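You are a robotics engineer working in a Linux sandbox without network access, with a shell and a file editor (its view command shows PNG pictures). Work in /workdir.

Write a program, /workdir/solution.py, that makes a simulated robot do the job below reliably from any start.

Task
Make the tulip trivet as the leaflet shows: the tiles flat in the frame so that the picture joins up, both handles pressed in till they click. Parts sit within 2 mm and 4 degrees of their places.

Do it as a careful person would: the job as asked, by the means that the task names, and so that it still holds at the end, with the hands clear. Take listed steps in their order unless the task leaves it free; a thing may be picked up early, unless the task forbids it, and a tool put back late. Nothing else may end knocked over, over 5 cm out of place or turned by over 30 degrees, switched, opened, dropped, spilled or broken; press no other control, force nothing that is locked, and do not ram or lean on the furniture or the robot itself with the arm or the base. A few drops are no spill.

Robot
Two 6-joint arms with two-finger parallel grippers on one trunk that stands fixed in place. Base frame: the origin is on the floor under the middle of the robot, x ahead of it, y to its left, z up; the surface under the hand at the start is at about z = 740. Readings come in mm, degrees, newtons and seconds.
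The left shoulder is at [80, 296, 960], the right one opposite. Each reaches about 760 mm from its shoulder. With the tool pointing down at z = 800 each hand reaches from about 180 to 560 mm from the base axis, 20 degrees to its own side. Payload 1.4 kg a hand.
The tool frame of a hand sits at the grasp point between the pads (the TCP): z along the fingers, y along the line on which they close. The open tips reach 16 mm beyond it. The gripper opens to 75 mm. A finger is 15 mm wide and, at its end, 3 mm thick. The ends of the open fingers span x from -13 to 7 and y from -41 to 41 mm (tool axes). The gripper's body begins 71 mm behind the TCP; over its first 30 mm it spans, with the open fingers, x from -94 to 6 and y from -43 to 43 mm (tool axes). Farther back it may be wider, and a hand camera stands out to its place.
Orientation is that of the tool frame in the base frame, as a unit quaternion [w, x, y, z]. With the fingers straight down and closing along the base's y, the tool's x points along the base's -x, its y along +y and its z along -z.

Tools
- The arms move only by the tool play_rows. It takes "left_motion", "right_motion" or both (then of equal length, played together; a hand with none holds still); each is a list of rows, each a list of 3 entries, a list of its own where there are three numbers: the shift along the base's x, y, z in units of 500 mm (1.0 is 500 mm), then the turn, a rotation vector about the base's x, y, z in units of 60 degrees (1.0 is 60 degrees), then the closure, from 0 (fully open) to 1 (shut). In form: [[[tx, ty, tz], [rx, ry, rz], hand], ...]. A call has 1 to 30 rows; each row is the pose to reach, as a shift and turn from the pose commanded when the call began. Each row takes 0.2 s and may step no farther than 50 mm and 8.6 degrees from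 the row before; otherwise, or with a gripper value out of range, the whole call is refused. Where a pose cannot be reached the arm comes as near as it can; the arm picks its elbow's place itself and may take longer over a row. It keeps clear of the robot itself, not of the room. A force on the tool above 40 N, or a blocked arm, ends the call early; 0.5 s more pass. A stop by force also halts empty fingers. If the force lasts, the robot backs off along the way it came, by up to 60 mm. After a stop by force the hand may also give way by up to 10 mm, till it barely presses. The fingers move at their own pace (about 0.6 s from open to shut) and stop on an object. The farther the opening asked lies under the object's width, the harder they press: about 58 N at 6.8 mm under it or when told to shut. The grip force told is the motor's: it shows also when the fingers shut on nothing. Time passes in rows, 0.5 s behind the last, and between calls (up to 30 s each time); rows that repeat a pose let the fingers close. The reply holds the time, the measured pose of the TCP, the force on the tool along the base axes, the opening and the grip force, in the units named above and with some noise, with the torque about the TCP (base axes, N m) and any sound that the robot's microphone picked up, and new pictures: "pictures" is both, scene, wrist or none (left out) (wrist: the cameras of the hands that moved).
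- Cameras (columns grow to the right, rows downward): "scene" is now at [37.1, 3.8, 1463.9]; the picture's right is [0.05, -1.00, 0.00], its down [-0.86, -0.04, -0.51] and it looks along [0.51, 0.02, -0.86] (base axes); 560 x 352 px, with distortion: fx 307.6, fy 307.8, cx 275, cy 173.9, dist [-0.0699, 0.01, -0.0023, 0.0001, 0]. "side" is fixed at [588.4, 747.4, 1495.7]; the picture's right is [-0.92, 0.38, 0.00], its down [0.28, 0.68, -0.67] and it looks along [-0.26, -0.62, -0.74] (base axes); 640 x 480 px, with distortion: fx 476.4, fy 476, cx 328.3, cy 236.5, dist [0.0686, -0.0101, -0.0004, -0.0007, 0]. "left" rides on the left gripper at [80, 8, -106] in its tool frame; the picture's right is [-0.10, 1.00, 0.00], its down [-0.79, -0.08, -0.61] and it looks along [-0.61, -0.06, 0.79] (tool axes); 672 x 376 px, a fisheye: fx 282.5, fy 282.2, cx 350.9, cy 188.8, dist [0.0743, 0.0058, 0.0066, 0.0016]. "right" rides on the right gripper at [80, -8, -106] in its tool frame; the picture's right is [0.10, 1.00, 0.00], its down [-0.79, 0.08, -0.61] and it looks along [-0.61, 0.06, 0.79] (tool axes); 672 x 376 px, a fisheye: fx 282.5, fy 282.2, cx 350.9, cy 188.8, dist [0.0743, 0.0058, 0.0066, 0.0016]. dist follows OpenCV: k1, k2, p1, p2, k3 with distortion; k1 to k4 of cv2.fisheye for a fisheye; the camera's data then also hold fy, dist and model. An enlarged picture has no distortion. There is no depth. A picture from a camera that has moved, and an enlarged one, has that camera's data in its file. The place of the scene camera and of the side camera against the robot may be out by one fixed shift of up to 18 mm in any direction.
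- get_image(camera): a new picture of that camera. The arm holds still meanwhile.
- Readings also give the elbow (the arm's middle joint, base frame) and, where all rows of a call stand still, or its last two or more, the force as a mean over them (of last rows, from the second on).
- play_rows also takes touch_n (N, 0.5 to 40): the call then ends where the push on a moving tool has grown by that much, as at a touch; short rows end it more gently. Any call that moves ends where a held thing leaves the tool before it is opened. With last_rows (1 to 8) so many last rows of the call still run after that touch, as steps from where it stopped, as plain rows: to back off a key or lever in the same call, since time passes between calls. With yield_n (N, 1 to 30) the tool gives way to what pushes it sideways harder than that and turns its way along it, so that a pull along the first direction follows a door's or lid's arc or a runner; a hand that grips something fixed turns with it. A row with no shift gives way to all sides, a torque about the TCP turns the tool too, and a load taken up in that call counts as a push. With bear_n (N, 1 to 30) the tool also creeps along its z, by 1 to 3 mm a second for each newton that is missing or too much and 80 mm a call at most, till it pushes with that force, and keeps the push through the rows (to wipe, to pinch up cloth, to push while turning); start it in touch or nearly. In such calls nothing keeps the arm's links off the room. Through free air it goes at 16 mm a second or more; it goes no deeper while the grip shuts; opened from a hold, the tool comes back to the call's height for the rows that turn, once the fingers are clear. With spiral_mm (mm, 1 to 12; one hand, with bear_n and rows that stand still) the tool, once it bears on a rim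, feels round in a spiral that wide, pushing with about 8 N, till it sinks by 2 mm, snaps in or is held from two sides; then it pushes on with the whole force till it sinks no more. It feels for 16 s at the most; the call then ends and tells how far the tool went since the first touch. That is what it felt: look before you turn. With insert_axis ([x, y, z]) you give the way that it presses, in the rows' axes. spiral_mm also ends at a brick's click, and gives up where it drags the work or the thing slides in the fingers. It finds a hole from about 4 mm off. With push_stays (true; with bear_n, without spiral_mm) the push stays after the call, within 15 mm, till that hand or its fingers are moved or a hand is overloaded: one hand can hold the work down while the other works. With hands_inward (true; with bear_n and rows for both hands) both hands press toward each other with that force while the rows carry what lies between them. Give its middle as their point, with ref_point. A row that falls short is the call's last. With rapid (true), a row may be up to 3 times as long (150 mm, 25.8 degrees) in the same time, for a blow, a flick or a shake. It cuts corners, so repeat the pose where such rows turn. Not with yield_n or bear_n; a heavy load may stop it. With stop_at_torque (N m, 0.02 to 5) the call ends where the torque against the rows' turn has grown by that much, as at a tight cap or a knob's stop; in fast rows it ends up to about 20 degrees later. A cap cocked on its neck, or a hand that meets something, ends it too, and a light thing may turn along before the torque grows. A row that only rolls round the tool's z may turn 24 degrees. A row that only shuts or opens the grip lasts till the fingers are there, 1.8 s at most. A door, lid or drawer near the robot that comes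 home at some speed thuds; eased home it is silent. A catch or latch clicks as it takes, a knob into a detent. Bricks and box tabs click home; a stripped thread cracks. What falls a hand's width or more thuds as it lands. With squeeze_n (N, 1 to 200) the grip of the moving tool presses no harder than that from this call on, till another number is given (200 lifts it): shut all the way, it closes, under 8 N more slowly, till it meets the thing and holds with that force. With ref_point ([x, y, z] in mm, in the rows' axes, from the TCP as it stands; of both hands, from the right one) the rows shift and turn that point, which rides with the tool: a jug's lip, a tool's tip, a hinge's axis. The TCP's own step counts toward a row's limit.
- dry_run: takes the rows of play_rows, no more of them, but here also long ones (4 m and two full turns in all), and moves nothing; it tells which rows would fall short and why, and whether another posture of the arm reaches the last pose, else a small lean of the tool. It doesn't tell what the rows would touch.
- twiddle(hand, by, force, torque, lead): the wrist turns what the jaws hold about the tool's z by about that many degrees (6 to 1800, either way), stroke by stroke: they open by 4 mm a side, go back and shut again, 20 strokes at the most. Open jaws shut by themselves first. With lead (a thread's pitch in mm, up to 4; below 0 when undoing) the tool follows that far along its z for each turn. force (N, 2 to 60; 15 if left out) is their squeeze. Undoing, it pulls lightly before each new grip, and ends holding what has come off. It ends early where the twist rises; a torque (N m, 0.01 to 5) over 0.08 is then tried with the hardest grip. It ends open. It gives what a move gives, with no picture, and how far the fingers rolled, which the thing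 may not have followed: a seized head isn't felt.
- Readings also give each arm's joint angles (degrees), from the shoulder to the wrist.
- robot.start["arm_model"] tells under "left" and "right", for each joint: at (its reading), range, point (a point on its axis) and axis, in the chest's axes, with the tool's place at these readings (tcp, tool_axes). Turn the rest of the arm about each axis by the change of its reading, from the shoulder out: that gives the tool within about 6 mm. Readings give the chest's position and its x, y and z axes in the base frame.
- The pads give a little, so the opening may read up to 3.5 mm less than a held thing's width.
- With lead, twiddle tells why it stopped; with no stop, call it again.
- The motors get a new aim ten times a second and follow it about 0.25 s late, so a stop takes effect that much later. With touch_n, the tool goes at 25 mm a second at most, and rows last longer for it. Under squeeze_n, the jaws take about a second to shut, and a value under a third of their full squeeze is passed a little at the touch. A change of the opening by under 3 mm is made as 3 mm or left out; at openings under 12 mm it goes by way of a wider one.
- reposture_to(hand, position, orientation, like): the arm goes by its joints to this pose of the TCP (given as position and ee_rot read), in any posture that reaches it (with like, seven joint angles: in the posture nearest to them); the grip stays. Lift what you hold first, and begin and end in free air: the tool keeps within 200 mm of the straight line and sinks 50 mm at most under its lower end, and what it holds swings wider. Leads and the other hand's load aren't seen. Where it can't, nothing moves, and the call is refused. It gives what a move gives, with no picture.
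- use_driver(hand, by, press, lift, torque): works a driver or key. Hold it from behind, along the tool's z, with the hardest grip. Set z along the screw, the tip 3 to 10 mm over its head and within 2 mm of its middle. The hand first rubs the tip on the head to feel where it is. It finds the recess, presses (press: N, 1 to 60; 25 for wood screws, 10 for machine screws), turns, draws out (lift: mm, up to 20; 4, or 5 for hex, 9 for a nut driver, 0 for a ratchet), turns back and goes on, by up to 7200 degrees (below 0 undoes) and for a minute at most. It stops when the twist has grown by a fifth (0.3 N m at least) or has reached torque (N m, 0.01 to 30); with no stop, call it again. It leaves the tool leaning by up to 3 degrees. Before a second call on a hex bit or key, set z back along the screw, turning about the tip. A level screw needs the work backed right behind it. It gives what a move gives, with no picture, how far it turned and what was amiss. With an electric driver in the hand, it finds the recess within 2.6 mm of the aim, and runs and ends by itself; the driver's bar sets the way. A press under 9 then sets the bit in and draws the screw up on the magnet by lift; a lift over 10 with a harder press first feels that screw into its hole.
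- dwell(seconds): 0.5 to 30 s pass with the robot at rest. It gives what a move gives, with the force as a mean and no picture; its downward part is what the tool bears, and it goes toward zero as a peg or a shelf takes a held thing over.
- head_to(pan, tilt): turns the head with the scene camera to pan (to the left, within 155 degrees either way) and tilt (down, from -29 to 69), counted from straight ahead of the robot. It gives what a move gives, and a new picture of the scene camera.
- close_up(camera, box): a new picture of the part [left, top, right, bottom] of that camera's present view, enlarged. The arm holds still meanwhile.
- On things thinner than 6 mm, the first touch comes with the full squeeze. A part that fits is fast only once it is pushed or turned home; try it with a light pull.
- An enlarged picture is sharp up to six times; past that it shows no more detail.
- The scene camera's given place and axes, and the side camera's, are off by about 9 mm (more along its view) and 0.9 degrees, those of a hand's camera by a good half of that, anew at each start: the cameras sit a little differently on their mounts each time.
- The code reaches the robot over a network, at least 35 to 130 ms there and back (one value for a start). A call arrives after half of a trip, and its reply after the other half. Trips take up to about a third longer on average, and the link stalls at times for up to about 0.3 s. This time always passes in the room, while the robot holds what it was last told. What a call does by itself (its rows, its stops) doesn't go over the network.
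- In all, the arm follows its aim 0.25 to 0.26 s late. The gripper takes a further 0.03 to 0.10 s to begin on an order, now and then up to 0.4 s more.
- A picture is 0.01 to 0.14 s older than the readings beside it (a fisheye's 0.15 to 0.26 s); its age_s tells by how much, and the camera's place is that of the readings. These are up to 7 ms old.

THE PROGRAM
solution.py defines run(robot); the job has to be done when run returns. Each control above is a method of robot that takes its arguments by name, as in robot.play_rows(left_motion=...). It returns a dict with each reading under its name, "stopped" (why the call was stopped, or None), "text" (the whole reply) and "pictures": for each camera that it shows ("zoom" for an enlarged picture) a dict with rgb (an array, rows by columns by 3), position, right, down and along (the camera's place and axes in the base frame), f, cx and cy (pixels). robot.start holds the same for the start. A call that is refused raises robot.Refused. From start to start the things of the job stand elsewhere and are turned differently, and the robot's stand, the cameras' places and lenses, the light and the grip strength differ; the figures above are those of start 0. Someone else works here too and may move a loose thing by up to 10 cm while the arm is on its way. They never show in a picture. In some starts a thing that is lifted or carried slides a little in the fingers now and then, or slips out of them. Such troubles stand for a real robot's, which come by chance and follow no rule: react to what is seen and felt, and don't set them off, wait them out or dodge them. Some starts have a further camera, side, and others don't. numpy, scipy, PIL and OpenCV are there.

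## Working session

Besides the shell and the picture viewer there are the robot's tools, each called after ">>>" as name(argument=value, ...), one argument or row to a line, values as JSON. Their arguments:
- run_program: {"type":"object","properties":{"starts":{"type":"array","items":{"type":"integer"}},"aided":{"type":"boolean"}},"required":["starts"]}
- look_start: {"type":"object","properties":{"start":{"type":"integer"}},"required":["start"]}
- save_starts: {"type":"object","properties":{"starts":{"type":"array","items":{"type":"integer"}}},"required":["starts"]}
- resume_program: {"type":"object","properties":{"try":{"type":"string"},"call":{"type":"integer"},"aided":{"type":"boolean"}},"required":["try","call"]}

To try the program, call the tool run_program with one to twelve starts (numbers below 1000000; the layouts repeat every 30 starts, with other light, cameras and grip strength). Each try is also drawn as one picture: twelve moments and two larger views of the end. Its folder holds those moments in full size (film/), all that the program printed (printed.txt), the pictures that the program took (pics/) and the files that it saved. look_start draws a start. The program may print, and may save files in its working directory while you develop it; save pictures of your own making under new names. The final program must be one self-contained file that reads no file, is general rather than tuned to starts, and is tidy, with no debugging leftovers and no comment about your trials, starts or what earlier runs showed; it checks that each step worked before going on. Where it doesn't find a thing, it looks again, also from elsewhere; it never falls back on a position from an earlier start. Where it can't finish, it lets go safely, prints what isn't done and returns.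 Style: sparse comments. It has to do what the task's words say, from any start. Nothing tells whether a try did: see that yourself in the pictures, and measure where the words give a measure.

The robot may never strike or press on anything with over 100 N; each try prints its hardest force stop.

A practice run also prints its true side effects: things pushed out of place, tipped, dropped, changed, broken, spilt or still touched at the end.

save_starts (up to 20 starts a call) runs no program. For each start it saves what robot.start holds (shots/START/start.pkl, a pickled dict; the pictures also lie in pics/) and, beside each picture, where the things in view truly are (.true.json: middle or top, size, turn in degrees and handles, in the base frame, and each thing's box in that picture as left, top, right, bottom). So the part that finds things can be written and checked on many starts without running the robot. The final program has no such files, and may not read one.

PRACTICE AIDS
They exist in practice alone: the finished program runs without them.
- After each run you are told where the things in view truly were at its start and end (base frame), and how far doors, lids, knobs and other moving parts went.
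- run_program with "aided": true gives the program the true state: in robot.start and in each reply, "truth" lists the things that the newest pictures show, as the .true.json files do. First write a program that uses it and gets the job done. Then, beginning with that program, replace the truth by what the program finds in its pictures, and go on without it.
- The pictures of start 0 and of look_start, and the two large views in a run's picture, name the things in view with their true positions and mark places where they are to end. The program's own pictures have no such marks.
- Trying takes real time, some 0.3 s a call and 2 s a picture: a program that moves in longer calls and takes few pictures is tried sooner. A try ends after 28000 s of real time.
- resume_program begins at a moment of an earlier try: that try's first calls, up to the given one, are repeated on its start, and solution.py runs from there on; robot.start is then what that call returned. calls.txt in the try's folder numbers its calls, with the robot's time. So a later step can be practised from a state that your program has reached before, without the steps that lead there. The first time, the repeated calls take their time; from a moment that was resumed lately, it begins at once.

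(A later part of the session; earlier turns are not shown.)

```bash
cd /workdir && cat src/job.py
```

```text
# ---------------------------------------------------------------- the job

ORDER = [TILES[k] for k in (1, 0, 2, 4, 3, 5)] + list(HANDLES)
TILE_SQUEEZE, TUBE_SQUEEZE, NUDGE_SQUEEZE, NUDGE_OPENING = 25, 200, 8, 40.0
RUB_FORCE, RUB_FRICTION, PRESS_FORCES = 5.0, 0.45, (14, 18, 22, 26, 29, 38, 46)
SETBACKS = 30
SETBACKS = 8  #DBG


def seated(name, T):
    return near(seat_of(name), T, 3.0, 2.4) and tilt_of(T) < 2.8


def holes_under(T):
    """The seat whose holes hold the pins of a handle with this pose, or None."""
    seats = (seat @ turn for seat in HANDLE_SEATS for turn in (np.eye(4), FLIP))
    return next((seat for seat in seats if near(seat, T, 6.0, 4.5) and tilt_of(T) < 12), None)


class Job(Rig):

    def __init__(self, robot):
        super().__init__(robot)
        self.seen, self.touched = set(), False

    def gather(self, views, found):
        """Adds the parts that are still missing and that these views show."""
        for name in self.done - set(found):
            T = self.parts[name]
            if name in HANDLES or fit_tile(best_view(views, T[:3, 3]), name, T, sure=(1.0, 1.0))[1] > 0.62:
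                found[name] = T
        new = find_tiles(views, [name for name in TILES if name not in found])
        missing = [name for name in HANDLES if name not in found]
        if missing:
            new.update(zip(missing, find_handles(views, found | new, len(missing))))
        for name, T in new.items():
            found[name] = resting(name, T, views[0].T[:3, 3], *relief(found, name, 0))

    def views_round(self):
        """Views of the table: from the head at several angles, then from the hands."""
        for pan, tilt in ((0, 58), (14, 52), (-14, 52), (0, 66)):
            views, base = self.head_views(pan, tilt)
            log('  base', base is not None and gap(self.arms[0].base, base))  #DBG
            if views and not (LEAFLET in self.parts and near(self.arms[0].base, base, 8.0, 8.0)):
                self.parts[LEAFLET] = find_leaflet(views[0])
                for arm in self.arms:
                    arm.base, arm.calibrated = base, False
            if views:
                yield views
        for arm, side in zip(self.arms, (1, -1)) if LEAFLET in self.parts else ():
            self.calibrate(arm)
            for x, y, yaw in ((300, 60, -30), (450, 130, -20), (450, 380, 20), (330, 430, 40)):
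                self.travel(arm, arm.base @ pose(rz(side * yaw) @ ry(-25) @ DOWN, [x, side * y, BOARD_HEIGHT + 170]))
                yield [self.look(arm)]
            self.park(arm)

    def survey(self):
        self.park(*self.arms)
        found, self.seen, self.touched = {}, set(), False
        for views in self.views_round():
            self.gather(views, found)
            if all(name in found for name in ORDER):
                break
        self.done = {name for name in self.done if found.get(name) is self.parts[name]}
        self.parts = found | {name: T for name, T in self.parts.items() if name == LEAFLET}
        log('survey', {n[:6]: (T[:3, 3].round().tolist(), round(tilt_of(T))) for n, T in found.items() if n not in self.done})  #DBG
        if LEAFLET not in self.parts:
            raise Setback('the kit is not in sight')

    def spot_tile(self, view, name, T, radius):
        M, alike = fit_tile(view, name, T)
        if alike < 0.85:
            starts = [nudged(T, np.append([0, 0, 0], tip * view.T[:3, 0])) for tip in (10, -10, 25, -25)]
            starts.append(match_tile(view, [name], T, np.clip(radius, 12, 30), range(-16, 17, 8), LEVEL)[2])
            M, alike = max([(M, alike)] + [fit_tile(view, name, S) for S in starts], key=lambda fit: fit[1])
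        if alike < 0.7 and radius:
            S = identify_tile(view, [name], T[:3, 3], radius)[2]
            if S is not None:
                M, alike = max((M, alike), fit_tile(view, name, S), key=lambda fit: fit[1])
        keep('tile', view, name=name, T=T, M=M, share=alike)  #DBG
        log('  spot', name, alike, gap(T, M))  #DBG
        return M if alike > (0.45 if near(T, M, 4.0, 4.0) else 0.62) else None

    def zoom(self, arm, view, T):
        uv = view.project(HANDLE_SKIN, T)
        box = np.clip([*uv.min(0) - 22, *uv.max(0) + 22], 0, [view.w, view.h] * 2)
        return self.hand_view(arm, box) if min(box[2:] - box[:2]) > 30 else view

    def spot_handle(self, views, name, T, radius):
        """views: {arm: view}; the first one finds the handle, and all of them, enlarged, fix its pose."""
        view = next(iter(views.values()))
        M, share, _ = fit_handle([view], T)
        if radius and not edge_on(view, T):
            M, share, _ = best_handle(view, look_alikes(view, T) + [M])
        if share < 0.65:
            steps = T[:3, :2].T * [[1], [0.6]] if edge_on(view, T) else view.T[:3, :2].T
            M, share, _ = best_handle(view, [M] + [shifted(T, d) for d in 5 * ring(6)[:, :2] @ steps])
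        for reach in (20, radius):
            if share < 0.65 and 20 <= reach <= radius:
                share, M = max((share, M), identify_handle(view, middle_of(name, T), reach), key=lambda f: f[0])
        views = [self.zoom(arm, view, M) for arm, view in views.items()]
        M, share, _ = max((fit_handle(views[:1], start) for start in (M, T)), key=lambda fit: fit[1] * fit[2])
        if share < 0.82 and not edge_on(views[0], M):
            pads = [apply(arm.pose, PAD) for arm in self.arms if arm.load == name]
            M, share, _ = best_handle(views[0], look_alikes(views[0], M) + swings(T, pads), pads)
        if len(views) > 1:
            M = fit_handle(views, M, (2.5, 1.5, 1.0, 0.7))[0]
        for view in views:  #DBG
            keep('handle', view, name=name, T=T, M=M, share=share)  #DBG
        log('  spot', len(views), name, share, edge_on(views[0], M), gap(T, M))  #DBG
        twins = [middle_of(n, self.parts[n]) for n in HANDLES if n != name and n in self.parts]
        return M if share > 0.55 and all(np.linalg.norm(middle_of(name, M) - p) > 15 for p in twins) else None

    def sight(self, arm, name, radius=0, also=None):
        """Looks from one hand or both and notes where a part is; it is sought so far round where it should be."""
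        views = {a: self.look(a) for a in (arm, also) if a}
        self.seen.add(name)
        holders = [a for a in self.arms if a.load == name]
        T = holders[0].pose @ holders[0].hold if holders else self.parts[name]
        if name in TILES and not shows_face(inv(T) @ views[arm].T, 0.33):
            return T
        T = self.spot_tile(views[arm], name, T, radius) if name in TILES else self.spot_handle(views, name, T, radius)
        if T is None:
            raise Setback('the %s is not where it was' % name)
        if name in TILES and arm.sees_kit and not holders and seated(name, T):
            self.done.add(name)
            T = seat_of(name)
        self.parts[name] = T
        for holder in holders:
            holder.hold = inv(holder.pose) @ T
        return T

    def free_seats(self):
        return [S for S in HANDLE_SEATS if not any(near(S, pose(None, self.parts[n][:3, 3]), 20, 20) for n in self.done)]

    def plan(self, name, aside=False):
        if name in TILES:
            return plan_tile(name, self.parts, self.arms, aside)
        return plan_handle(name, self.parts, self.arms, self.free_seats(), aside)

    def close_in(self, name, planner):
        """Brings a hand down round a part, or onto it; gives the plan that was followed."""
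        plan, moved = None, np.inf
        for attempt in range(6):
            plan = planner() if attempt < 2 or moved > 3 else plan
            if plan is None or name in self.done:
                return None
            log('plan', name, plan.arm.hand, plan.cost, plan.opening, 'lean', 180 - tilt_of(self.parts[name] @ plan.grip), apply(plan.grip, PAD), plan.rest is not None)  #DBG
            arm, goal = plan.arm, self.parts[name] @ plan.grip
            above = shifted(goal, STAND_OFF * way_out(goal))
            if moved < 15 and rows_between(arm.pose, above) < 1.7 and abs(arm.opening - plan.opening) < 10:
                break
            if attempt == 5:
                raise Setback('the %s does not hold still' % name)
            self.park(self.other(arm))
            arm.closure = 1 - plan.opening / 75
            self.travel(arm, above)
            moved = np.linalg.norm(np.concatenate(gap(self.parts[name], self.sight(arm, name, 110))) * [1, 1, 1, 0.6, 0.6, 0.6])
        arm.closure, self.touched = 1 - plan.opening / 75, True
        self.follow(arm, line(arm.pose, above, 0.5) + line(above, arm.before(goal), 0.5), goal)
        return plan

    def pick(self, name, aside=False):
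        """Takes a part up; gives the plan that was followed, or None where no grip reaches it."""
        plan = self.close_in(name, lambda: self.plan(name, aside))
        if plan is None:
            return None
        arm, (upward, turned) = plan.arm, (1.1, 3) if name in TILES else (2.0, 6)
        for attempt in range(4):
            goal = self.sight(arm, name) @ plan.grip
            if name in self.done:
                return self.lift(arm, 30)
            shift, turn = gap(goal, arm.pose)
            log('  at grip', shift, turn)  #DBG
            if max(np.linalg.norm(shift[:2]) - 2.0, abs(shift[2]) - upward) < 0.3 * attempt and np.linalg.norm(turn) < turned:
                break
            if attempt == 3 or np.linalg.norm(shift[:2]) > 10 or abs(shift[2]) > 20:
                raise Setback('the fingers do not get round the %s' % name)
            self.reach(arm, goal, (1.5, upward), 3)
        self.take(arm, name)
        return plan

    def take(self, arm, name):
        self.grip(arm, 0, squeeze_n=TILE_SQUEEZE if name in TILES else TUBE_SQUEEZE)
        log('  gripped', arm.opening, self.reply[arm.hand + '_grip_force'])  #DBG
        if not fills(name, arm.opening):
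            raise Setback('the fingers missed the %s' % name)
        arm.load, arm.hold = name, inv(arm.pose) @ self.parts[name]

    def let_go(self, arm, opening):
        arm.load = None
        self.grip(arm, opening)
        self.lift(arm, 30)

    def put_down(self, arm, rest):
        name = arm.load
        grip = inv(arm.hold)
        self.travel(arm, shifted(rest, 12 * UP) @ grip)
        with suppress(Setback):
            self.sight(arm, name)
        self.reach(arm, set_down(name, rest @ grip @ arm.hold, inv(arm.hold), 0) @ inv(arm.hold))
        rest = self.parts[name]
        self.let_go(arm, 64 if name in TILES else TUBE_OPENING)
        self.parts[name] = pose(rz(yaw_of(rest)), [*rest[:2, 3], TABLE + TILE_THICK]) if name in TILES else lying(rest)

    def seat_tile(self, arm):
        name = arm.load
        hover, maps = hover_of(name), relief(self.parts, name, 0)
        self.travel(arm, shifted(hover, 5 * UP) @ inv(arm.hold))
        self.sight(arm, name)
        for attempt in range(6):
            goal = hover @ inv(arm.hold)
            if arm.strain(goal, 1.0) == np.inf or clearance(maps[0], goal, gripper_skin(TILE_LET_GO)) < -2.0:
                raise Setback('the %s has shifted in the fingers' % name)
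            self.reach(arm, goal, (0.55, 1.6), 8)
            T = self.sight(arm, name)
            log('  at hover', gap(hover, T), arm.q)  #DBG
            if arm.sees_kit and near(hover, T, 0.9 + 0.15 * attempt, 2.6):
                break
        if not (arm.sees_kit and near(hover, T, 4.0, 6.0)):
            raise Setback('the %s does not come over its pocket' % name)
        self.let_go(arm, TILE_LET_GO)
        self.parts[name] = seat_of(name)
        self.sight(arm, name, 30)
        log('seat' if name in self.done else 'SEAT', name, arm.hand, attempt, gap(hover, T)[0], '->', gap(seat_of(name), self.parts[name]), name in self.done)  #DBG

    def drag(self, name, way):
        """Draws a tile by so much, with the fingertips bearing on its face; tells whether they could get at it."""
        plan = self.close_in(name, lambda: plan_rub(self.parts[name], way, self.arms, relief(self.parts, name, *SPREADS)))
        if plan is None:
            return False
        arm, start, ahead = plan.arm, plan.arm.pose, unit(way)
        for force in (-RUB_FORCE * UP, RUB_FRICTION * RUB_FORCE * ahead):
            self.play({arm: line(arm.command, arm.bearing(arm.command, force), 0.15)})
        for _ in range(5):
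            left = way - gap(start @ pose(None, PAD), arm.pose @ pose(None, PAD))[0] * [1, 1, 0]
            log('  drag', left, arm.force)  #DBG
            if left @ ahead < 1.0:
                break
            self.play({arm: line(arm.command, shifted(arm.command, left @ arm.base[:3, :3]), 0.2)})
        was = self.parts[name]  #DBG
        self.parts[name] = shifted(self.parts[name], way - left)
        self.play({arm: line(arm.command, arm.read, 0.4)})
        self.lift(arm, 35)
        self.sight(arm, name, 40)
        log('DRAG', name, way, gap(was, self.parts[name]), name in self.done)  #DBG
        return True

    def nudge(self, name):
        """Pushes a tile that has caught on a rim into its pocket; tells whether the fingers could get at it."""
        plan = self.close_in(name, lambda: plan_nudge(name, self.parts, self.arms))
        if plan is None:
            return False
        arm = plan.arm
        was = self.parts[name]  #DBG
        self.look(arm)
        self.reach(arm, plan.rest, (1.0, 1.0), 5)
        self.grip(arm, NUDGE_OPENING, squeeze_n=NUDGE_SQUEEZE)
        log('  nudged', arm.opening, gap(plan.rest, arm.pose))  #DBG
        self.let_go(arm, plan.opening)
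        self.sight(arm, name, 30)
        log('NUDGE', name, gap(seat_of(name), was), '->', gap(seat_of(name), self.parts[name]), name in self.done)  #DBG
        return True

    def peek(self, name):
        peek = plan_peek(middle_of(name, self.parts[name]), self.arms, relief(self.parts, None, 10))
        if peek is None:
            raise Setback('the %s is out of reach' % name)
        self.park(self.other(peek[0]))
        self.travel(*peek)
        self.sight(peek[0], name, 110)

    def make_room(self, name):
        """For a part that no grip reaches: draws it to where one does, or takes a neighbour away."""
        log('Room for', name, self.parts[name][:3, 3])  #DBG
        way = plan_drag(name, self.parts, self.arms) if name in TILES else None
        if way is not None and self.drag(name, way):
            return
        middle = middle_of(name, self.parts[name])
        away = {n: np.linalg.norm(middle_of(n, self.parts[n]) - middle) for n in ORDER if n != name and n in self.parts.keys() - self.done}
        for other in sorted(away, key=away.get):
            plan = away[other] < 130 and self.pick(other, aside=True)
            if plan:
                return self.put_down(plan.arm, plan.rest)
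        raise Setback('no grip reaches the %s' % name)

    def hand_over(self, giver, meeting, grip):
        name, taker = giver.load, self.other(giver)
        self.travel(giver, meeting @ inv(giver.hold))
        goal = self.sight(giver, name) @ grip
        taker.closure = 1 - TUBE_OPENING / 75
        far, close = backed(goal, 70), backed(goal, 32)
        self.follow(taker, self.route(taker, far) + line(far, taker.before(close), 0.4), close)
        trim = np.zeros(3)
        for attempt in range(7):
            goal = self.sight(taker, name) @ grip
            shift, turn = gap(goal @ pose(None, PAD), taker.pose @ pose(None, PAD))
            shift = shift @ goal[:3, :3]
            log('  at meeting', shift, turn, grippers_apart((giver.pose, 8), (taker.pose, taker.opening)))  #DBG
            if np.abs(shift).max() < 1.6 + 0.4 * attempt and np.linalg.norm(turn) < 4:
                break
            goal = backed(goal, 20) if shift[2] < -15 and np.abs(shift[:2]).max() > 4 else goal
            self.glide(taker, shifted(goal, trim))
            trim = np.clip(trim + 0.5 * gap(taker.pose, goal)[0], -5, 5)
        else:
            raise Setback('the hands do not meet')
        self.take(taker, name)
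        giver.load = None
        self.grip(giver, TUBE_LET_GO)
        self.glide(giver, backed(giver.pose, 50))
        self.sight(giver, name)
        self.sight(taker, name)
        self.park(giver)
        return taker

    def seat_handle(self, arm):
        name, seats = arm.load, self.free_seats()
        if holes_under(self.parts[name]) is not None:
            return self.press(arm, holes_under(self.parts[name]))
        self.lift(arm, 22)
        self.sight(arm, name, 10)
        maps = relief(self.parts, name, *SPREADS)
        if best_seat(arm, inv(arm.hold), seats, maps)[0] == np.inf:
            cost, meeting, grip = plan_meeting(arm, inv(arm.hold), self.other(arm), bar_takes(self.other(arm), seats, maps), maps, 5.0)
            if meeting is None:
                raise Setback('the %s cannot be handed over as it is held' % name)
            arm = self.hand_over(arm, meeting, grip)
        cost, seat = best_seat(arm, inv(arm.hold), seats, maps)
        if cost == np.inf:
            raise Setback('the %s cannot be set in as it is held' % name)
        self.travel(arm, shifted(seat, 21 * UP) @ inv(arm.hold))
        self.look(arm)
        watcher = self.watch(self.other(arm), seat)
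        for _ in range(3):
            if self.insert(arm, seat, watcher):
                in_middle = abs(apply(inv(arm.hold), PAD)[0]) < 9
                return self.press(arm, seat, PRESS_FORCES if in_middle else PRESS_FORCES[:3])
            self.glide(arm, shifted(seat, 18 * UP) @ inv(arm.hold), 0.2)
        raise Setback('the pins do not find their holes')

    def watch(self, arm, seat):
        goal = plan_watch(arm, seat, self.other(arm), relief(self.parts, None, 10))
        if goal is None:
            raise Setback('the %s hand cannot look on' % arm.hand)
        arm.closure = 0.0
        self.travel(arm, goal)
        return arm

    def insert(self, arm, seat, watcher):
        """Lines the pins up over their holes, seen from both hands, and works them in; tells whether they went."""
        name, hover = arm.load, shifted(seat, 14 * UP)
        for attempt in range(6):
            T = self.sight(watcher, name, also=arm)
            log('  at hover', gap(hover, T), arm.q)  #DBG
            if attempt and all(near(hover @ pin, T @ pin, 1.2 + 0.25 * attempt, 2.5) for pin in map(pose, [None] * 2, PIN_TIPS)):
                break
            self.reach(arm, hover @ inv(arm.hold), (0.8, 2.0), 6)
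        if not (arm.sees_kit or watcher.sees_kit):
            raise Setback('the frame is not where it was')
        self.glide(arm, shifted(seat, 2 * UP) @ inv(arm.hold), 0.1)
        self.play({arm: line(arm.command, arm.bearing(arm.read, -8 * UP), 0.15)})
        T = self.sight(watcher, name, also=arm)
        log('  inserted', gap(seat, T))  #DBG
        return holes_under(T) is not None

    def press(self, arm, seat, forces=PRESS_FORCES):
        """Pushes harder and harder till the click is heard, and lets go.

        From about 30 N on the arm counts as blocked and lets up, so the firmer pushes are short ones.
        """
        name, easy, self.heard = arm.load, arm.read, ''
        try:
            for force in forces:
                push = arm.bearing(arm.read, -force * UP)
                with suppress(Stop):
                    self.play({arm: line(arm.command, push, 0.2) if force < 30 else [push] * 2})
                log('  press', force, gap(seat, arm.pose @ arm.hold), arm.force, self.heard)  #DBG
                if 'snap' in self.heard or 'click' in self.heard:
                    break
        finally:
            if 'snap' in self.heard or 'click' in self.heard:
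                self.done.add(name)
            log('PRESS', name, arm.hand, force, arm.force, self.heard, apply(inv(arm.hold), PAD))  #DBG
            arm.load, self.parts[name] = None, seat
        self.play({arm: line(arm.command, easy, 0.4)})
        self.let_go(arm, TUBE_OPENING)
        self.park(self.other(arm))

    def place(self, name, may_nudge):
        if may_nudge and name in TILES and self.nudge(name) or name in self.done:
            return
        plan = self.pick(name)
        if name in self.done:
            return
        if plan is None and name not in self.seen:
            self.peek(name)
        elif plan is None:
            self.make_room(name)
        elif plan.rest is not None:
            self.put_down(plan.arm, plan.rest)
        elif name in TILES:
            self.seat_tile(plan.arm)
        else:
            self.seat_handle(plan.arm)

    def recover(self):
        """Draws empty hands away, and lays what is held on the table."""
        for arm in self.arms:
            if arm.load in HANDLES and holes_under(self.parts[arm.load]) is not None:
                arm.load = None
        for arm in self.arms:
            if not arm.load and not arm.parked:
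                self.grip(arm, min(arm.opening + 9, 75))
                self.glide(arm, backed(arm.pose, 45))
        self.park(*(arm for arm in self.arms if not arm.load))
        for arm in self.arms:
            if arm.load:
                self.lift(arm, 15)
                name, maps = arm.load, relief(self.parts, arm.load, *SPREADS)
                R = np.eye(3) if name in TILES else self.parts[name][:3, :3]
                rests = [(0.0, T @ pose(R, -R @ middle_of(name, np.eye(4)))) for T in free_rests(arm, maps)]
                rest = plan_rest(name, [Plan(0.0, arm, inv(arm.hold), 0, None)], rests, maps, arm.opening + 10).rest
                if rest is None:
                    self.glide(arm, shifted(arm.pose, (2 - clearance(maps[2], self.parts[name], skin_of(name))) * UP))
                    self.let_go(arm, min(arm.opening + 9, 75))
                else:
                    self.put_down(arm, rest)

    def work(self):
        """Looks round and places what is not done yet; tells whether all was found in place."""
        self.survey()
        for name in [name for name in ORDER if name not in self.done]:
            for arm in self.arms:
                self.calibrate(arm)
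            if name not in self.parts:
                raise Setback('the %s is not in sight' % name)
            for attempt in range(8):
                if name not in self.done:
                    self.place(name, attempt % 4 < 3)
            if name not in self.done:
                raise Setback('the %s does not go in' % name)
        self.park(*self.arms)
        return not self.touched

    def run(self):
        troubled = False
        for _ in range(SETBACKS):
            try:
                if troubled:
                    self.recover()
                troubled = False
                if self.work():
                    return print('The trivet is made.')
            except (Setback, self.robot.Refused, np.linalg.LinAlgError) as trouble:
                print('Setback:', trouble)
                log('setback:', trouble)  #DBG
                dump(self)  #DBG
                troubled = True
                for arm in self.arms:
                    arm.mishaps += [] if arm.parked else [arm.q]
        try:
            self.recover()
            self.park(*self.arms)
        except (Setback, self.robot.Refused) as trouble:
            print('Setback:', trouble)
        print('Not done:', ', '.join(name for name in ORDER if name not in self.done) or 'the last check')


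def run(robot):
    Job(robot).run()
```

```bash
cd /workdir && cat src/motion.py src/site.py src/gripper.py
```

```text
# ---------------------------------------------------------------- one arm

# Every exact move ends with this turn of the joints, about 7 mm straight down, so that friction always acts one way.
APPROACH = np.array([0.8, 0.7, 0.5, -1.2, -1.5, 0.8])
BIAS = np.array([0.0, -0.3, -0.3, 0.0, 0.0, 0.0])
# What is unknown of an arm: six joint offsets, a shift of its base, four joints' sag, and a local shift and turn.
ERROR_START = np.concatenate([np.zeros(9), [1.0, 0.4, 1.1, -0.5], np.zeros(6)])
ERROR_SIZE = np.array([1.2, 0.8, 1.0, 4.0, 2.5, 3.0, 20, 20, 15, 0.6, 0.5, 0.7, 0.6, 0.9, 0.9, 0.9, 0.3, 0.3, 0.3])
JOINT_STIFFNESS = np.array([80.0, 80.0, 80.0, 10.0, 10.0, 10.0])

# The front and top of the slab that the arms stand on, and balls (tool axes, radius) that must stay off it.
SLAB = np.array([162.0, 851.0])
HAND_BALLS = np.array([[x, side * y, z, r] for side in (1, -1)
                       for x, y, z, r in ((82, 10, -119, 30), (-77, 30, -64, 38), (-10, 28, -46, 43))])


def off_slab(T):
    d = apply(T, HAND_BALLS[:, :3])[:, ::2] - SLAB
    return (np.linalg.norm(np.maximum(d, 0), axis=1) + np.minimum(d.max(1), 0) - HAND_BALLS[:, 3]).min()


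def slack(q):
    """How far each joint's command must lead it before it moves, in degrees."""
    reach = UPPER_ARM * np.sin(np.radians(q[1])) + 300.0
    return np.array([0.42, 0.1 + 0.0029 * reach, 0.9, 0.75, 0.7, 0.65])


def eased(length):
    """Shares of a way that is so many full rows long, with a soft start and a slow end."""
    n = 2
    while True:
        k = np.arange(n)
        steps = np.minimum(np.minimum(0.35 * (k + 1), 0.08 * 2.0 ** np.minimum(k[::-1], 9)), 1.0)
        if steps.sum() >= length:
            return np.cumsum(steps) / steps.sum()
        n += 1


def rows_between(A, B):
    shift, turn = gap(A, B)
    return max(np.linalg.norm(shift) / 36, np.linalg.norm(turn) / 6.5)


def line(A, B, pace=1.0):
    return [nudged(A, s * np.concatenate(gap(A, B))) for s in eased(rows_between(A, B) / pace)]


def paced(start, poses):
    """The poses, with more put in wherever a step is too long for one row."""
    out = []
    for T in poses:
        n = int(rows_between(start, T) / 1.28) + 1
        out += [nudged(start, np.concatenate(gap(start, T)) * k / n) for k in range(1, n + 1)]
        start = T
    return out


class Arm:
    """One arm: its readings, its command, and a model of where its tool truly is."""

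    def __init__(self, hand, reply):
        self.hand, self.base = hand, pose(None, [-500, 0, -BOARD_HEIGHT])
        self.closure, self.load, self.hold = 0.0, None, None
        self.parked = self.calibrated = self.adrift = self.sees_kit = False
        self.mishaps = []
        self.bias, self.trim = BIAS, np.zeros(6)
        self.forget()
        self.note(reply)
        self.command, self.seen_at = self.read, self.q
        self.mount = inv(self.read) @ View(reply['pictures'][hand]).given

    def forget(self):
        self.errors, self.doubt = ERROR_START.copy(), np.diag(ERROR_SIZE ** 2)

    def note(self, reply):
        self.read = read_pose(reply, self.hand)
        q = arm_joints(self.hand, self.read)
        self.q = self.q if q is None else q
        self.opening = reply[self.hand + '_finger_gap']
        self.force = np.array(reply[self.hand + '_ft_force'], float)  #DBG

    @property
    def pose(self):
        return self.true_pose(self.q, self.errors)

    def likeness(self, q):
        return np.exp(-np.sum(((q - self.seen_at) / [25, 25, 25, 25, 25, 45]) ** 2))

    @staticmethod
    def bend(q, errors):
        sag = np.sin(np.radians([q[1], q[1] + q[2] - FOREARM_BEND, 180 - q[1] - q[2] - q[3], q[4]])) - [0.55, 0.9, 0.3, 0]
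        return errors[:6] + np.concatenate([[0], errors[9:13] * sag, [0]])

    def true_pose(self, q, errors):
        T = self.base @ shifted(arm_pose(self.hand, q + self.bend(q, errors)), errors[6:9])
        return nudged(T, self.likeness(q) * errors[13:])

    def rough_aim(self, T):
        q = arm_joints(self.hand, shifted(inv(self.base) @ T, -self.errors[6:9]))
        return None if q is None else q - self.bend(q - self.errors[:6], self.errors)

    def aim(self, T):
        """The joint readings at which the tool truly has this pose."""
        q = self.rough_aim(T)
        return None if q is None else self.rough_aim(nudged(T, -self.likeness(q) * self.errors[13:]))

    def allowed(self, q):
        """Joint readings kept off the stops; an arm that would be stretched too far is drawn in."""
        low, high = JOINT_LOW + np.maximum(-self.errors[:6], 0), JOINT_HIGH - np.maximum(self.errors[:6], 0)
        return np.clip(q + max(low[2] + 1 - q[2], 0) * np.array([0, -0.49, 1, -0.51, 0, 0]), low, high)

    def strain(self, T, spare=4.0):
        """Zero for an easy pose; more towards the joints' limits and the slab, or where a step went wrong; infinite beyond the limits."""
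        q = self.rough_aim(T)
        q = self.aim(T) if q is not None and JOINT_LOW[2] < q[2] < 52 else q
        if q is None:
            return np.inf
        true = q + self.errors[:6]
        room = np.minimum(np.minimum(q, true) - JOINT_LOW, JOINT_HIGH - np.maximum(q, true))
        if T[0, 3] - self.base[0, 3] < 400:
            room = np.append(room, off_slab(arm_pose(self.hand, q)) / 2.2)
        if room.min() < spare:
            return np.inf
        return 2 * np.sum(np.maximum(1 - room / 22, 0) ** 2) + 0.6 * sum(np.exp(-np.sum((q - m) ** 2) / 400) for m in self.mishaps) ** 2

    def slopes(self, errors):
        T = self.true_pose(self.q, errors)
        return np.stack([np.concatenate(gap(T, self.true_pose(self.q, errors + d))) / 0.1 for d in 0.1 * np.eye(len(errors))], 1)

    def learn(self, T, stiffness):
        """Kalman update from a sight of the tool's true pose."""
        keep = np.concatenate([np.ones(13), np.full(6, min(self.likeness(self.q), 0.9))])
        before = self.errors * keep
        sure = np.linalg.inv(self.doubt * np.outer(keep, keep) + np.diag((1 - keep ** 2) * ERROR_SIZE ** 2))
        W = np.linalg.inv(3 * np.linalg.inv(stiffness) + np.diag([0.15 ** 2] * 3 + [0.05 ** 2] * 3))
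        self.seen_at, x = self.q, before
        for _ in range(3):
            J = self.slopes(x)
            self.doubt = np.linalg.inv(sure + J.T @ W @ J)
            x = x + self.doubt @ (J.T @ W @ np.concatenate(gap(self.true_pose(self.q, x), T)) + sure @ (before - x))
        self.errors = x

    def before(self, goal):
        """Where the approach to a pose begins."""
        q = self.aim(goal)
        if q is None:
            raise Setback('a pose is out of reach')
        return self.true_pose(q - APPROACH, self.errors)

    def arc(self, A, B, tuck):
        """Poses by share of the way: round the shoulder, drawn in by tuck; by the joints where tuck is None."""
        qa, qb = self.aim(A), self.aim(B)
        if qa is None or qb is None:
            return None
        if tuck is None:
            return lambda s: pose((T := self.true_pose(qa + s * (qb - qa), self.errors))[:3, :3],
                                  [T[0, 3], T[1, 3], max(T[2, 3], A[2, 3] + s * (B[2, 3] - A[2, 3]))])
        pivot = complex(*apply(self.base, shoulder(self.hand))[:2])
        a, b = complex(*A[:2, 3]) - pivot, complex(*B[:2, 3]) - pivot
        spin = qb[0] + qb[5] - qa[0] - qa[5]
        twist = spin + wrap(yaw_of(B @ inv(A)) - spin)
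        rest = rotvec(rz(-twist) @ B[:3, :3] @ A[:3, :3].T)

        def at(s):
            r = abs(a) + s * (abs(b) - abs(a)) - tuck * np.sin(np.pi * s)
            p = pivot + r * np.exp(1j * (np.angle(a) + s * np.angle(b / a)))
            return pose(rz(s * twist) @ rot(s * rest) @ A[:3, :3], [p.real, p.imag, A[2, 3] + s * (B[2, 3] - A[2, 3])])
        return at

    def commands(self, way, goal=None):
        """Poses to command so that the joints, each led by its friction, follow a way and then approach a goal."""
        way = [self.allowed(q) for q in map(self.aim, way) if q is not None]
        held_at = arm_joints(self.hand, self.command)
        lead = np.zeros(6) if held_at is None else held_at - self.q
        mark, heading, aims = self.q, np.zeros(6), []
        for k, q in enumerate(way):
            ahead = way[min(k + 1, len(way) - 1)]
            moving = np.abs(ahead - mark) > 0.03
            heading, mark = np.where(moving, np.sign(ahead - mark), heading), np.where(moving, ahead, mark)
            want = np.where(heading != 0, heading * slack(q) + self.bias, lead)
            if k == 0:
                aims.append(self.q + lead + 0.6 * (want - lead))
            lead = want
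            aims.append(q + lead)
        if goal is not None:
            q = self.allowed(self.aim(goal))
            want = np.sign(APPROACH) * slack(q) + self.bias
            aims += [aims[-1]] + [q - APPROACH + lead + s * (want - lead) for s in (0.5, 0.9)]
            aims += [q - (1 - s) * APPROACH + want for s in (0.17, 0.34, 0.51, 0.68, 0.85, 1.0)]
        return [arm_pose(self.hand, q) for q in aims + aims[-1:]]

    def arrived(self, goal):
        """Learns from what an approach fell short by, or, after a stop, what the command must be.

        The joints' bias takes up small misses; the rest trims the command, by 10 mm at most.
        """
        if self.adrift:
            self.bias, self.trim, self.adrift = BIAS, np.zeros(6), False
            self.command = arm_pose(self.hand, self.q + np.sign(APPROACH) * slack(self.q) + BIAS)
            return
        wanted = self.bias + 0.4 * (self.allowed(self.aim(goal)) - self.q)
        bias = np.clip(wanted, BIAS - 0.9, BIAS + 0.9)
        rest = np.concatenate(gap(arm_pose(self.hand, self.q + bias), arm_pose(self.hand, self.q + wanted)))
        if np.linalg.norm((self.trim + rest)[:3]) < 10:
            self.bias, self.trim, self.command = bias, self.trim + rest, nudged(self.command, -rest)

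    def bearing(self, command, force):
        """The command, changed so that the soft joints push the load or the fingertips with this force."""
        q, point = arm_joints(self.hand, command), self.hold[:3, 3] if self.load else PAD
        levers = np.array([apply(arm_pose(self.hand, q + d), point) - apply(command, point) for d in 0.1 * np.eye(6)]) / np.radians(0.1)
        return arm_pose(self.hand, q + np.degrees(levers @ (force @ self.base[:3, :3]) / 1000 / JOINT_STIFFNESS))

    def links(self, T):
        """Points along the arm from the elbow to the gripper's body."""
        q = self.rough_aim(T)
        a, b = np.radians([q[1], q[1] + q[2] - FOREARM_BEND])
        elbow = np.array([20.0, 0, 0]) + UPPER_ARM * np.array([np.sin(a), 0, np.cos(a)])
        joints = shoulder(self.hand) + [elbow, elbow + FOREARM * np.array([np.sin(b), 0, np.cos(b)])] @ rz(-q[0])
        joints = np.concatenate([apply(self.base, joints), apply(T, [WRIST_POINT, [-44, 0, -100]])])
        return np.linspace(joints[:-1], joints[1:], 8).reshape(-1, 3)

    def rows(self, poses):
        return [[list(d / 500), list(w / 60), self.closure] for d, w in (gap(self.command, T) for T in poses)]


# ---------------------------------------------------------------- keeping clear

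MAP_LOW, MAP_SIZE = np.array([-420, -780]), (840, 1560)


def box_skin(low, high, step):
    axes = [np.linspace(a, b, int((b - a) / step) + 2) for a, b in zip(low, high)]
    pts = np.stack(np.meshgrid(*axes), -1).reshape(-1, 3)
    return pts[((pts == low) | (pts == high)).any(1)]


def finger_section(z):
    """How far a finger reaches back, and how thick it is."""
    return (np.interp(z, [-60, -25.75, 1.35, 13.7, 15.2, 15.9], [-75, -40.1, -16.2, -5.5, -3.4, 0.0]),
            np.interp(z, [-60, -44.8, -11.4, 0.15, 15.9], [28, 22, 7.7, 5.6, 2.8]))


def finger_skin():
    levels = np.array([15.9, 15.2, 13.7, 11.5, 9, 6, 3, 0, -4, -9, -15, -22, -30, -40, -50, -60])
    return np.array([[x, y, z] for z, back, thick in zip(levels, *finger_section(levels))
                     for x in np.linspace(back, 6.85, 7) for y in (0, thick)])


FINGER_SKIN = finger_skin()
BODY_SKIN = np.concatenate([box_skin((-98, -50, -101), (10, 50, -66), 16), box_skin((-102, -58, -200), (14, 58, -101), 24),
                            box_skin((52, -42, -142), (114, 42, -86), 16)])
TILE_SKIN = box_skin((-TILE_HALF, -TILE_HALF, -TILE_THICK), (TILE_HALF, TILE_HALF, 0), 1.4)
BALL = unit(box_skin((-1, -1, -1), (1, 1, 1), 0.9))
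HANDLE_SKIN = np.concatenate([(SPINE[:, None] + SPINE_RADIUS[:, None, None] * BALL).reshape(-1, 3)] +
                             [(COLLARS[:, None] + r * ring(30) + z * UP).reshape(-1, 3) for r, z in ((7, 0), (5, 0), (5.5, 2.5))])
LEAFLET_SKIN = np.array([[x, y, np.clip(x * SHEET_UP[2] / SHEET_UP[0] + 10, 10, 270)]
                         for x in range(-4, 200, 3) for y in range(-216, 217, 3)])


def skin_of(name):
    return HANDLE_SKIN if name in HANDLES else TILE_SKIN if name in TILES else LEAFLET_SKIN


def gripper_skin(opening):
    return np.concatenate([finger_points(FINGER_SKIN, opening, 1), finger_points(FINGER_SKIN, opening, -1), BODY_SKIN])


def fixed_heights():
    x, y = np.meshgrid(*(np.arange(n) + low for n, low in zip(MAP_SIZE, MAP_LOW)), indexing='ij')
    heights = np.full(MAP_SIZE, TABLE, np.float32)
    heights[(np.abs(x) <= BOARD[0]) & (np.abs(y) <= BOARD[1])] = 0.0
    heights[(np.abs(np.abs(x) - FRAME[0] + 4) <= 13) & (np.abs(np.abs(y) - FRAME[1] + 4) <= 13)] = 9.0
    heights[(np.abs(x) <= FRAME[0]) & (np.abs(y) <= FRAME[1])] = FRAME_TOP
    for cx, cy in HOLDERS_AT:
        heights[(np.abs(x - cx) <= HOLDER[0]) & (np.abs(y - cy) <= HOLDER[1])] = HOLDER_TOP
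    return heights


FIXED_HEIGHTS = fixed_heights()


def cells(pts):
    return tuple(np.clip(np.rint(pts[:, :2] - MAP_LOW).astype(int), 0, np.subtract(MAP_SIZE, 1)).T)


def relief(parts, without, *spreads):
    """Height maps of everything but one part, with each thing widened by so many mm."""
    heights = FIXED_HEIGHTS.copy()
    for name, T in parts.items():
        if name != without:
            pts = apply(T, skin_of(name))
            np.maximum.at(heights, cells(pts), pts[:, 2])
    return [cv2.dilate(heights, cv2.getStructuringElement(cv2.MORPH_ELLIPSE, (2 * s + 1,) * 2)) for s in spreads]


def clearance(heights, T, skin):
    pts = apply(T, skin)
    return float((pts[:, 2] - heights[cells(pts)]).min())


def resting(name, T, eye, heights):
    """The pose, slid along the line of sight till the part is no longer sunk into what is under it."""
    core = skin_of(name) * [0.7, 0.7, 1] if name in TILES else SPINE[SPINE[:, 2] > COLLAR_Z]
    least = -2.0 if name in TILES else TUBE - 2.0
    step = unit(eye - T[:3, 3])
    return next(shifted(T, s * step) for s in range(61) if s == 60 or clearance(heights, shifted(T, s * step), core) > least)


def way_out(T):
    """The direction nearest to up in which open fingers leave what is between them."""
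    return unit(UP - T[:3, 1] * T[2, 1])


def crowding(maps, T, opening, room=0.4):
    """Zero where the gripper has room at this pose and on its way in, infinite where it has none."""
    skin = gripper_skin(opening)
    for heights, cost in zip(maps, (0.0, 1.0, 3.0)):
        if all(clearance(heights, shifted(T, d * way_out(T)), skin) > room for d in (0, 7, 18)):
            return cost
    return np.inf


def apart(a, b):
    return cKDTree(a).query(b)[0].min()


def grippers_apart(A, B):
    """The least distance between two grippers, each given as (pose, opening)."""
    return apart(*(apply(T, gripper_skin(opening)) for T, opening in (A, B)))


# ---------------------------------------------------------------- the gripper in its own camera
# One finger's outline in tool axes, y counted from its pad: up the outer edge, over the tip, down the back.

FINGER = np.array([[6.5, 21.95, -44.8], [6.7, 15.05, -29.0], [6.7, 7.7, -11.4], [6.75, 5.6, 0.15], [6.85, 2.85, 14.85],
                   [6.8, 1.95, 15.85], [5.9, 0.27, 15.95], [-3.4, 0.08, 15.3], [-5.5, 0.08, 13.7], [-16.2, 0.04, 1.35],
                   [-25.6, 0.6, -9.2], [-40.1, 1.6, -25.75]])
FINGER_ROOT = np.array([[7.0, 30.0, -60.0], [7.0, 0.0, -60.0], [-75.0, 0.0, -60.0], [-75.0, 30.0, -60.0]])


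def finger_points(points, opening, side):
    return (points + [0, opening / 2, 0]) * [1, side, 1]


def finger_outline(opening):
    pts, dirs, outs = [], [], []
    for k, (a, b) in enumerate(zip(FINGER, FINGER[1:])):
        n = int(np.clip(np.linalg.norm(b - a) / 0.8, 3, 12))
        out = [0, 1, 0] if k < 4 else [0.5, 0.3, 1] if k < 6 else [0, -1, 0]
        for side in (1, -1):
            pts.append(finger_points(a + (np.arange(n)[:, None] + 0.5) / n * (b - a), opening, side))
            dirs.append(np.tile(unit(b - a) * [1, side, 1], (n, 1)))
            outs.append(np.tile(np.multiply(out, [1, side, 1]), (n, 1)))
    return np.concatenate(pts), np.concatenate(dirs), np.concatenate(outs)


def fit_fingers(shots, nominal):
    """The camera's true mount from (view, opening) pairs, and the share of the outline found."""
    for view, _ in shots:
        view.T = nominal
    scale = shots[0][0].f[0] / 282
    best = (nominal, 0.0)
    for start in ((0, 0, 0), (0, 6, 0), (0, -6, 0), (6, 0, 5), (-6, 0, -5)):
        T = pose(None, start)
        for reach in (12, 8, 5, 3, 2, 1.5):
            terms = []
            for view, opening in shots:
                pts, dirs, outs = finger_outline(opening)
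                uv, nor, strength = find_edges(view, T, pts, dirs, outs, reach * scale, rising, 1.0)
                terms.append((view, pts, uv, nor, np.clip(strength * scale / 0.1 - 0.3, 0, 1)))
            T, misfit, _ = settle(T, terms, max(0.4, reach * scale / 4), (np.eye(4), stiffness_of(4.5, 0.4)))
        share = np.mean(np.concatenate([t[4] for t in terms]) * (np.abs(misfit) < 0.5 * scale))
        if share > best[1]:
            best = (inv(T) @ nominal, share)
        if share > 0.7:
            break
    return best


def hide(view, corners, margin=3):
    """Masks out the convex body with these corners."""
    a, b = np.triu_indices(len(corners), 1)
    s = np.linspace(0, 1, 5)[:, None, None]
    P = apply(inv(view.T), (corners[a] * s + corners[b] * (1 - s)).reshape(-1, 3))
    P = P[P[:, 2] > 0.15 * np.linalg.norm(P, axis=1)]
    if len(P) > 2:
        mask = np.ones((view.h, view.w), np.uint8) if view.mask is None else view.mask.astype(np.uint8)
        hull = cv2.convexHull(np.round(view.pixels(P)).astype(np.int32))
        cv2.fillConvexPoly(mask, hull, 0)
        cv2.polylines(mask, [hull], True, 0, 2 * margin + 1)
        view.mask = mask > 0


def box_corners(low, high):
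    return np.array(np.meshgrid(*zip(low, high))).reshape(3, -1).T.astype(float)


def hide_gripper(view, tool, opening):
    for side in (1, -1):
        for part in (FINGER[2:11], np.concatenate([FINGER[:3], FINGER[10:], FINGER_ROOT])):
            hide(view, apply(tool, finger_points(part, opening, side)))
    hide(view, apply(tool, box_corners((-40, -60, -85), (8, 60, -58))))


def hide_own_gripper(view, tool, opening):
    v, u = np.mgrid[:view.h, :view.w]
    view.mask = np.hypot(u - view.c[0], v - view.c[1]) < (1.2 if view.fisheye else 9.0) * view.f[0]
    hide_gripper(view, tool, opening)
```

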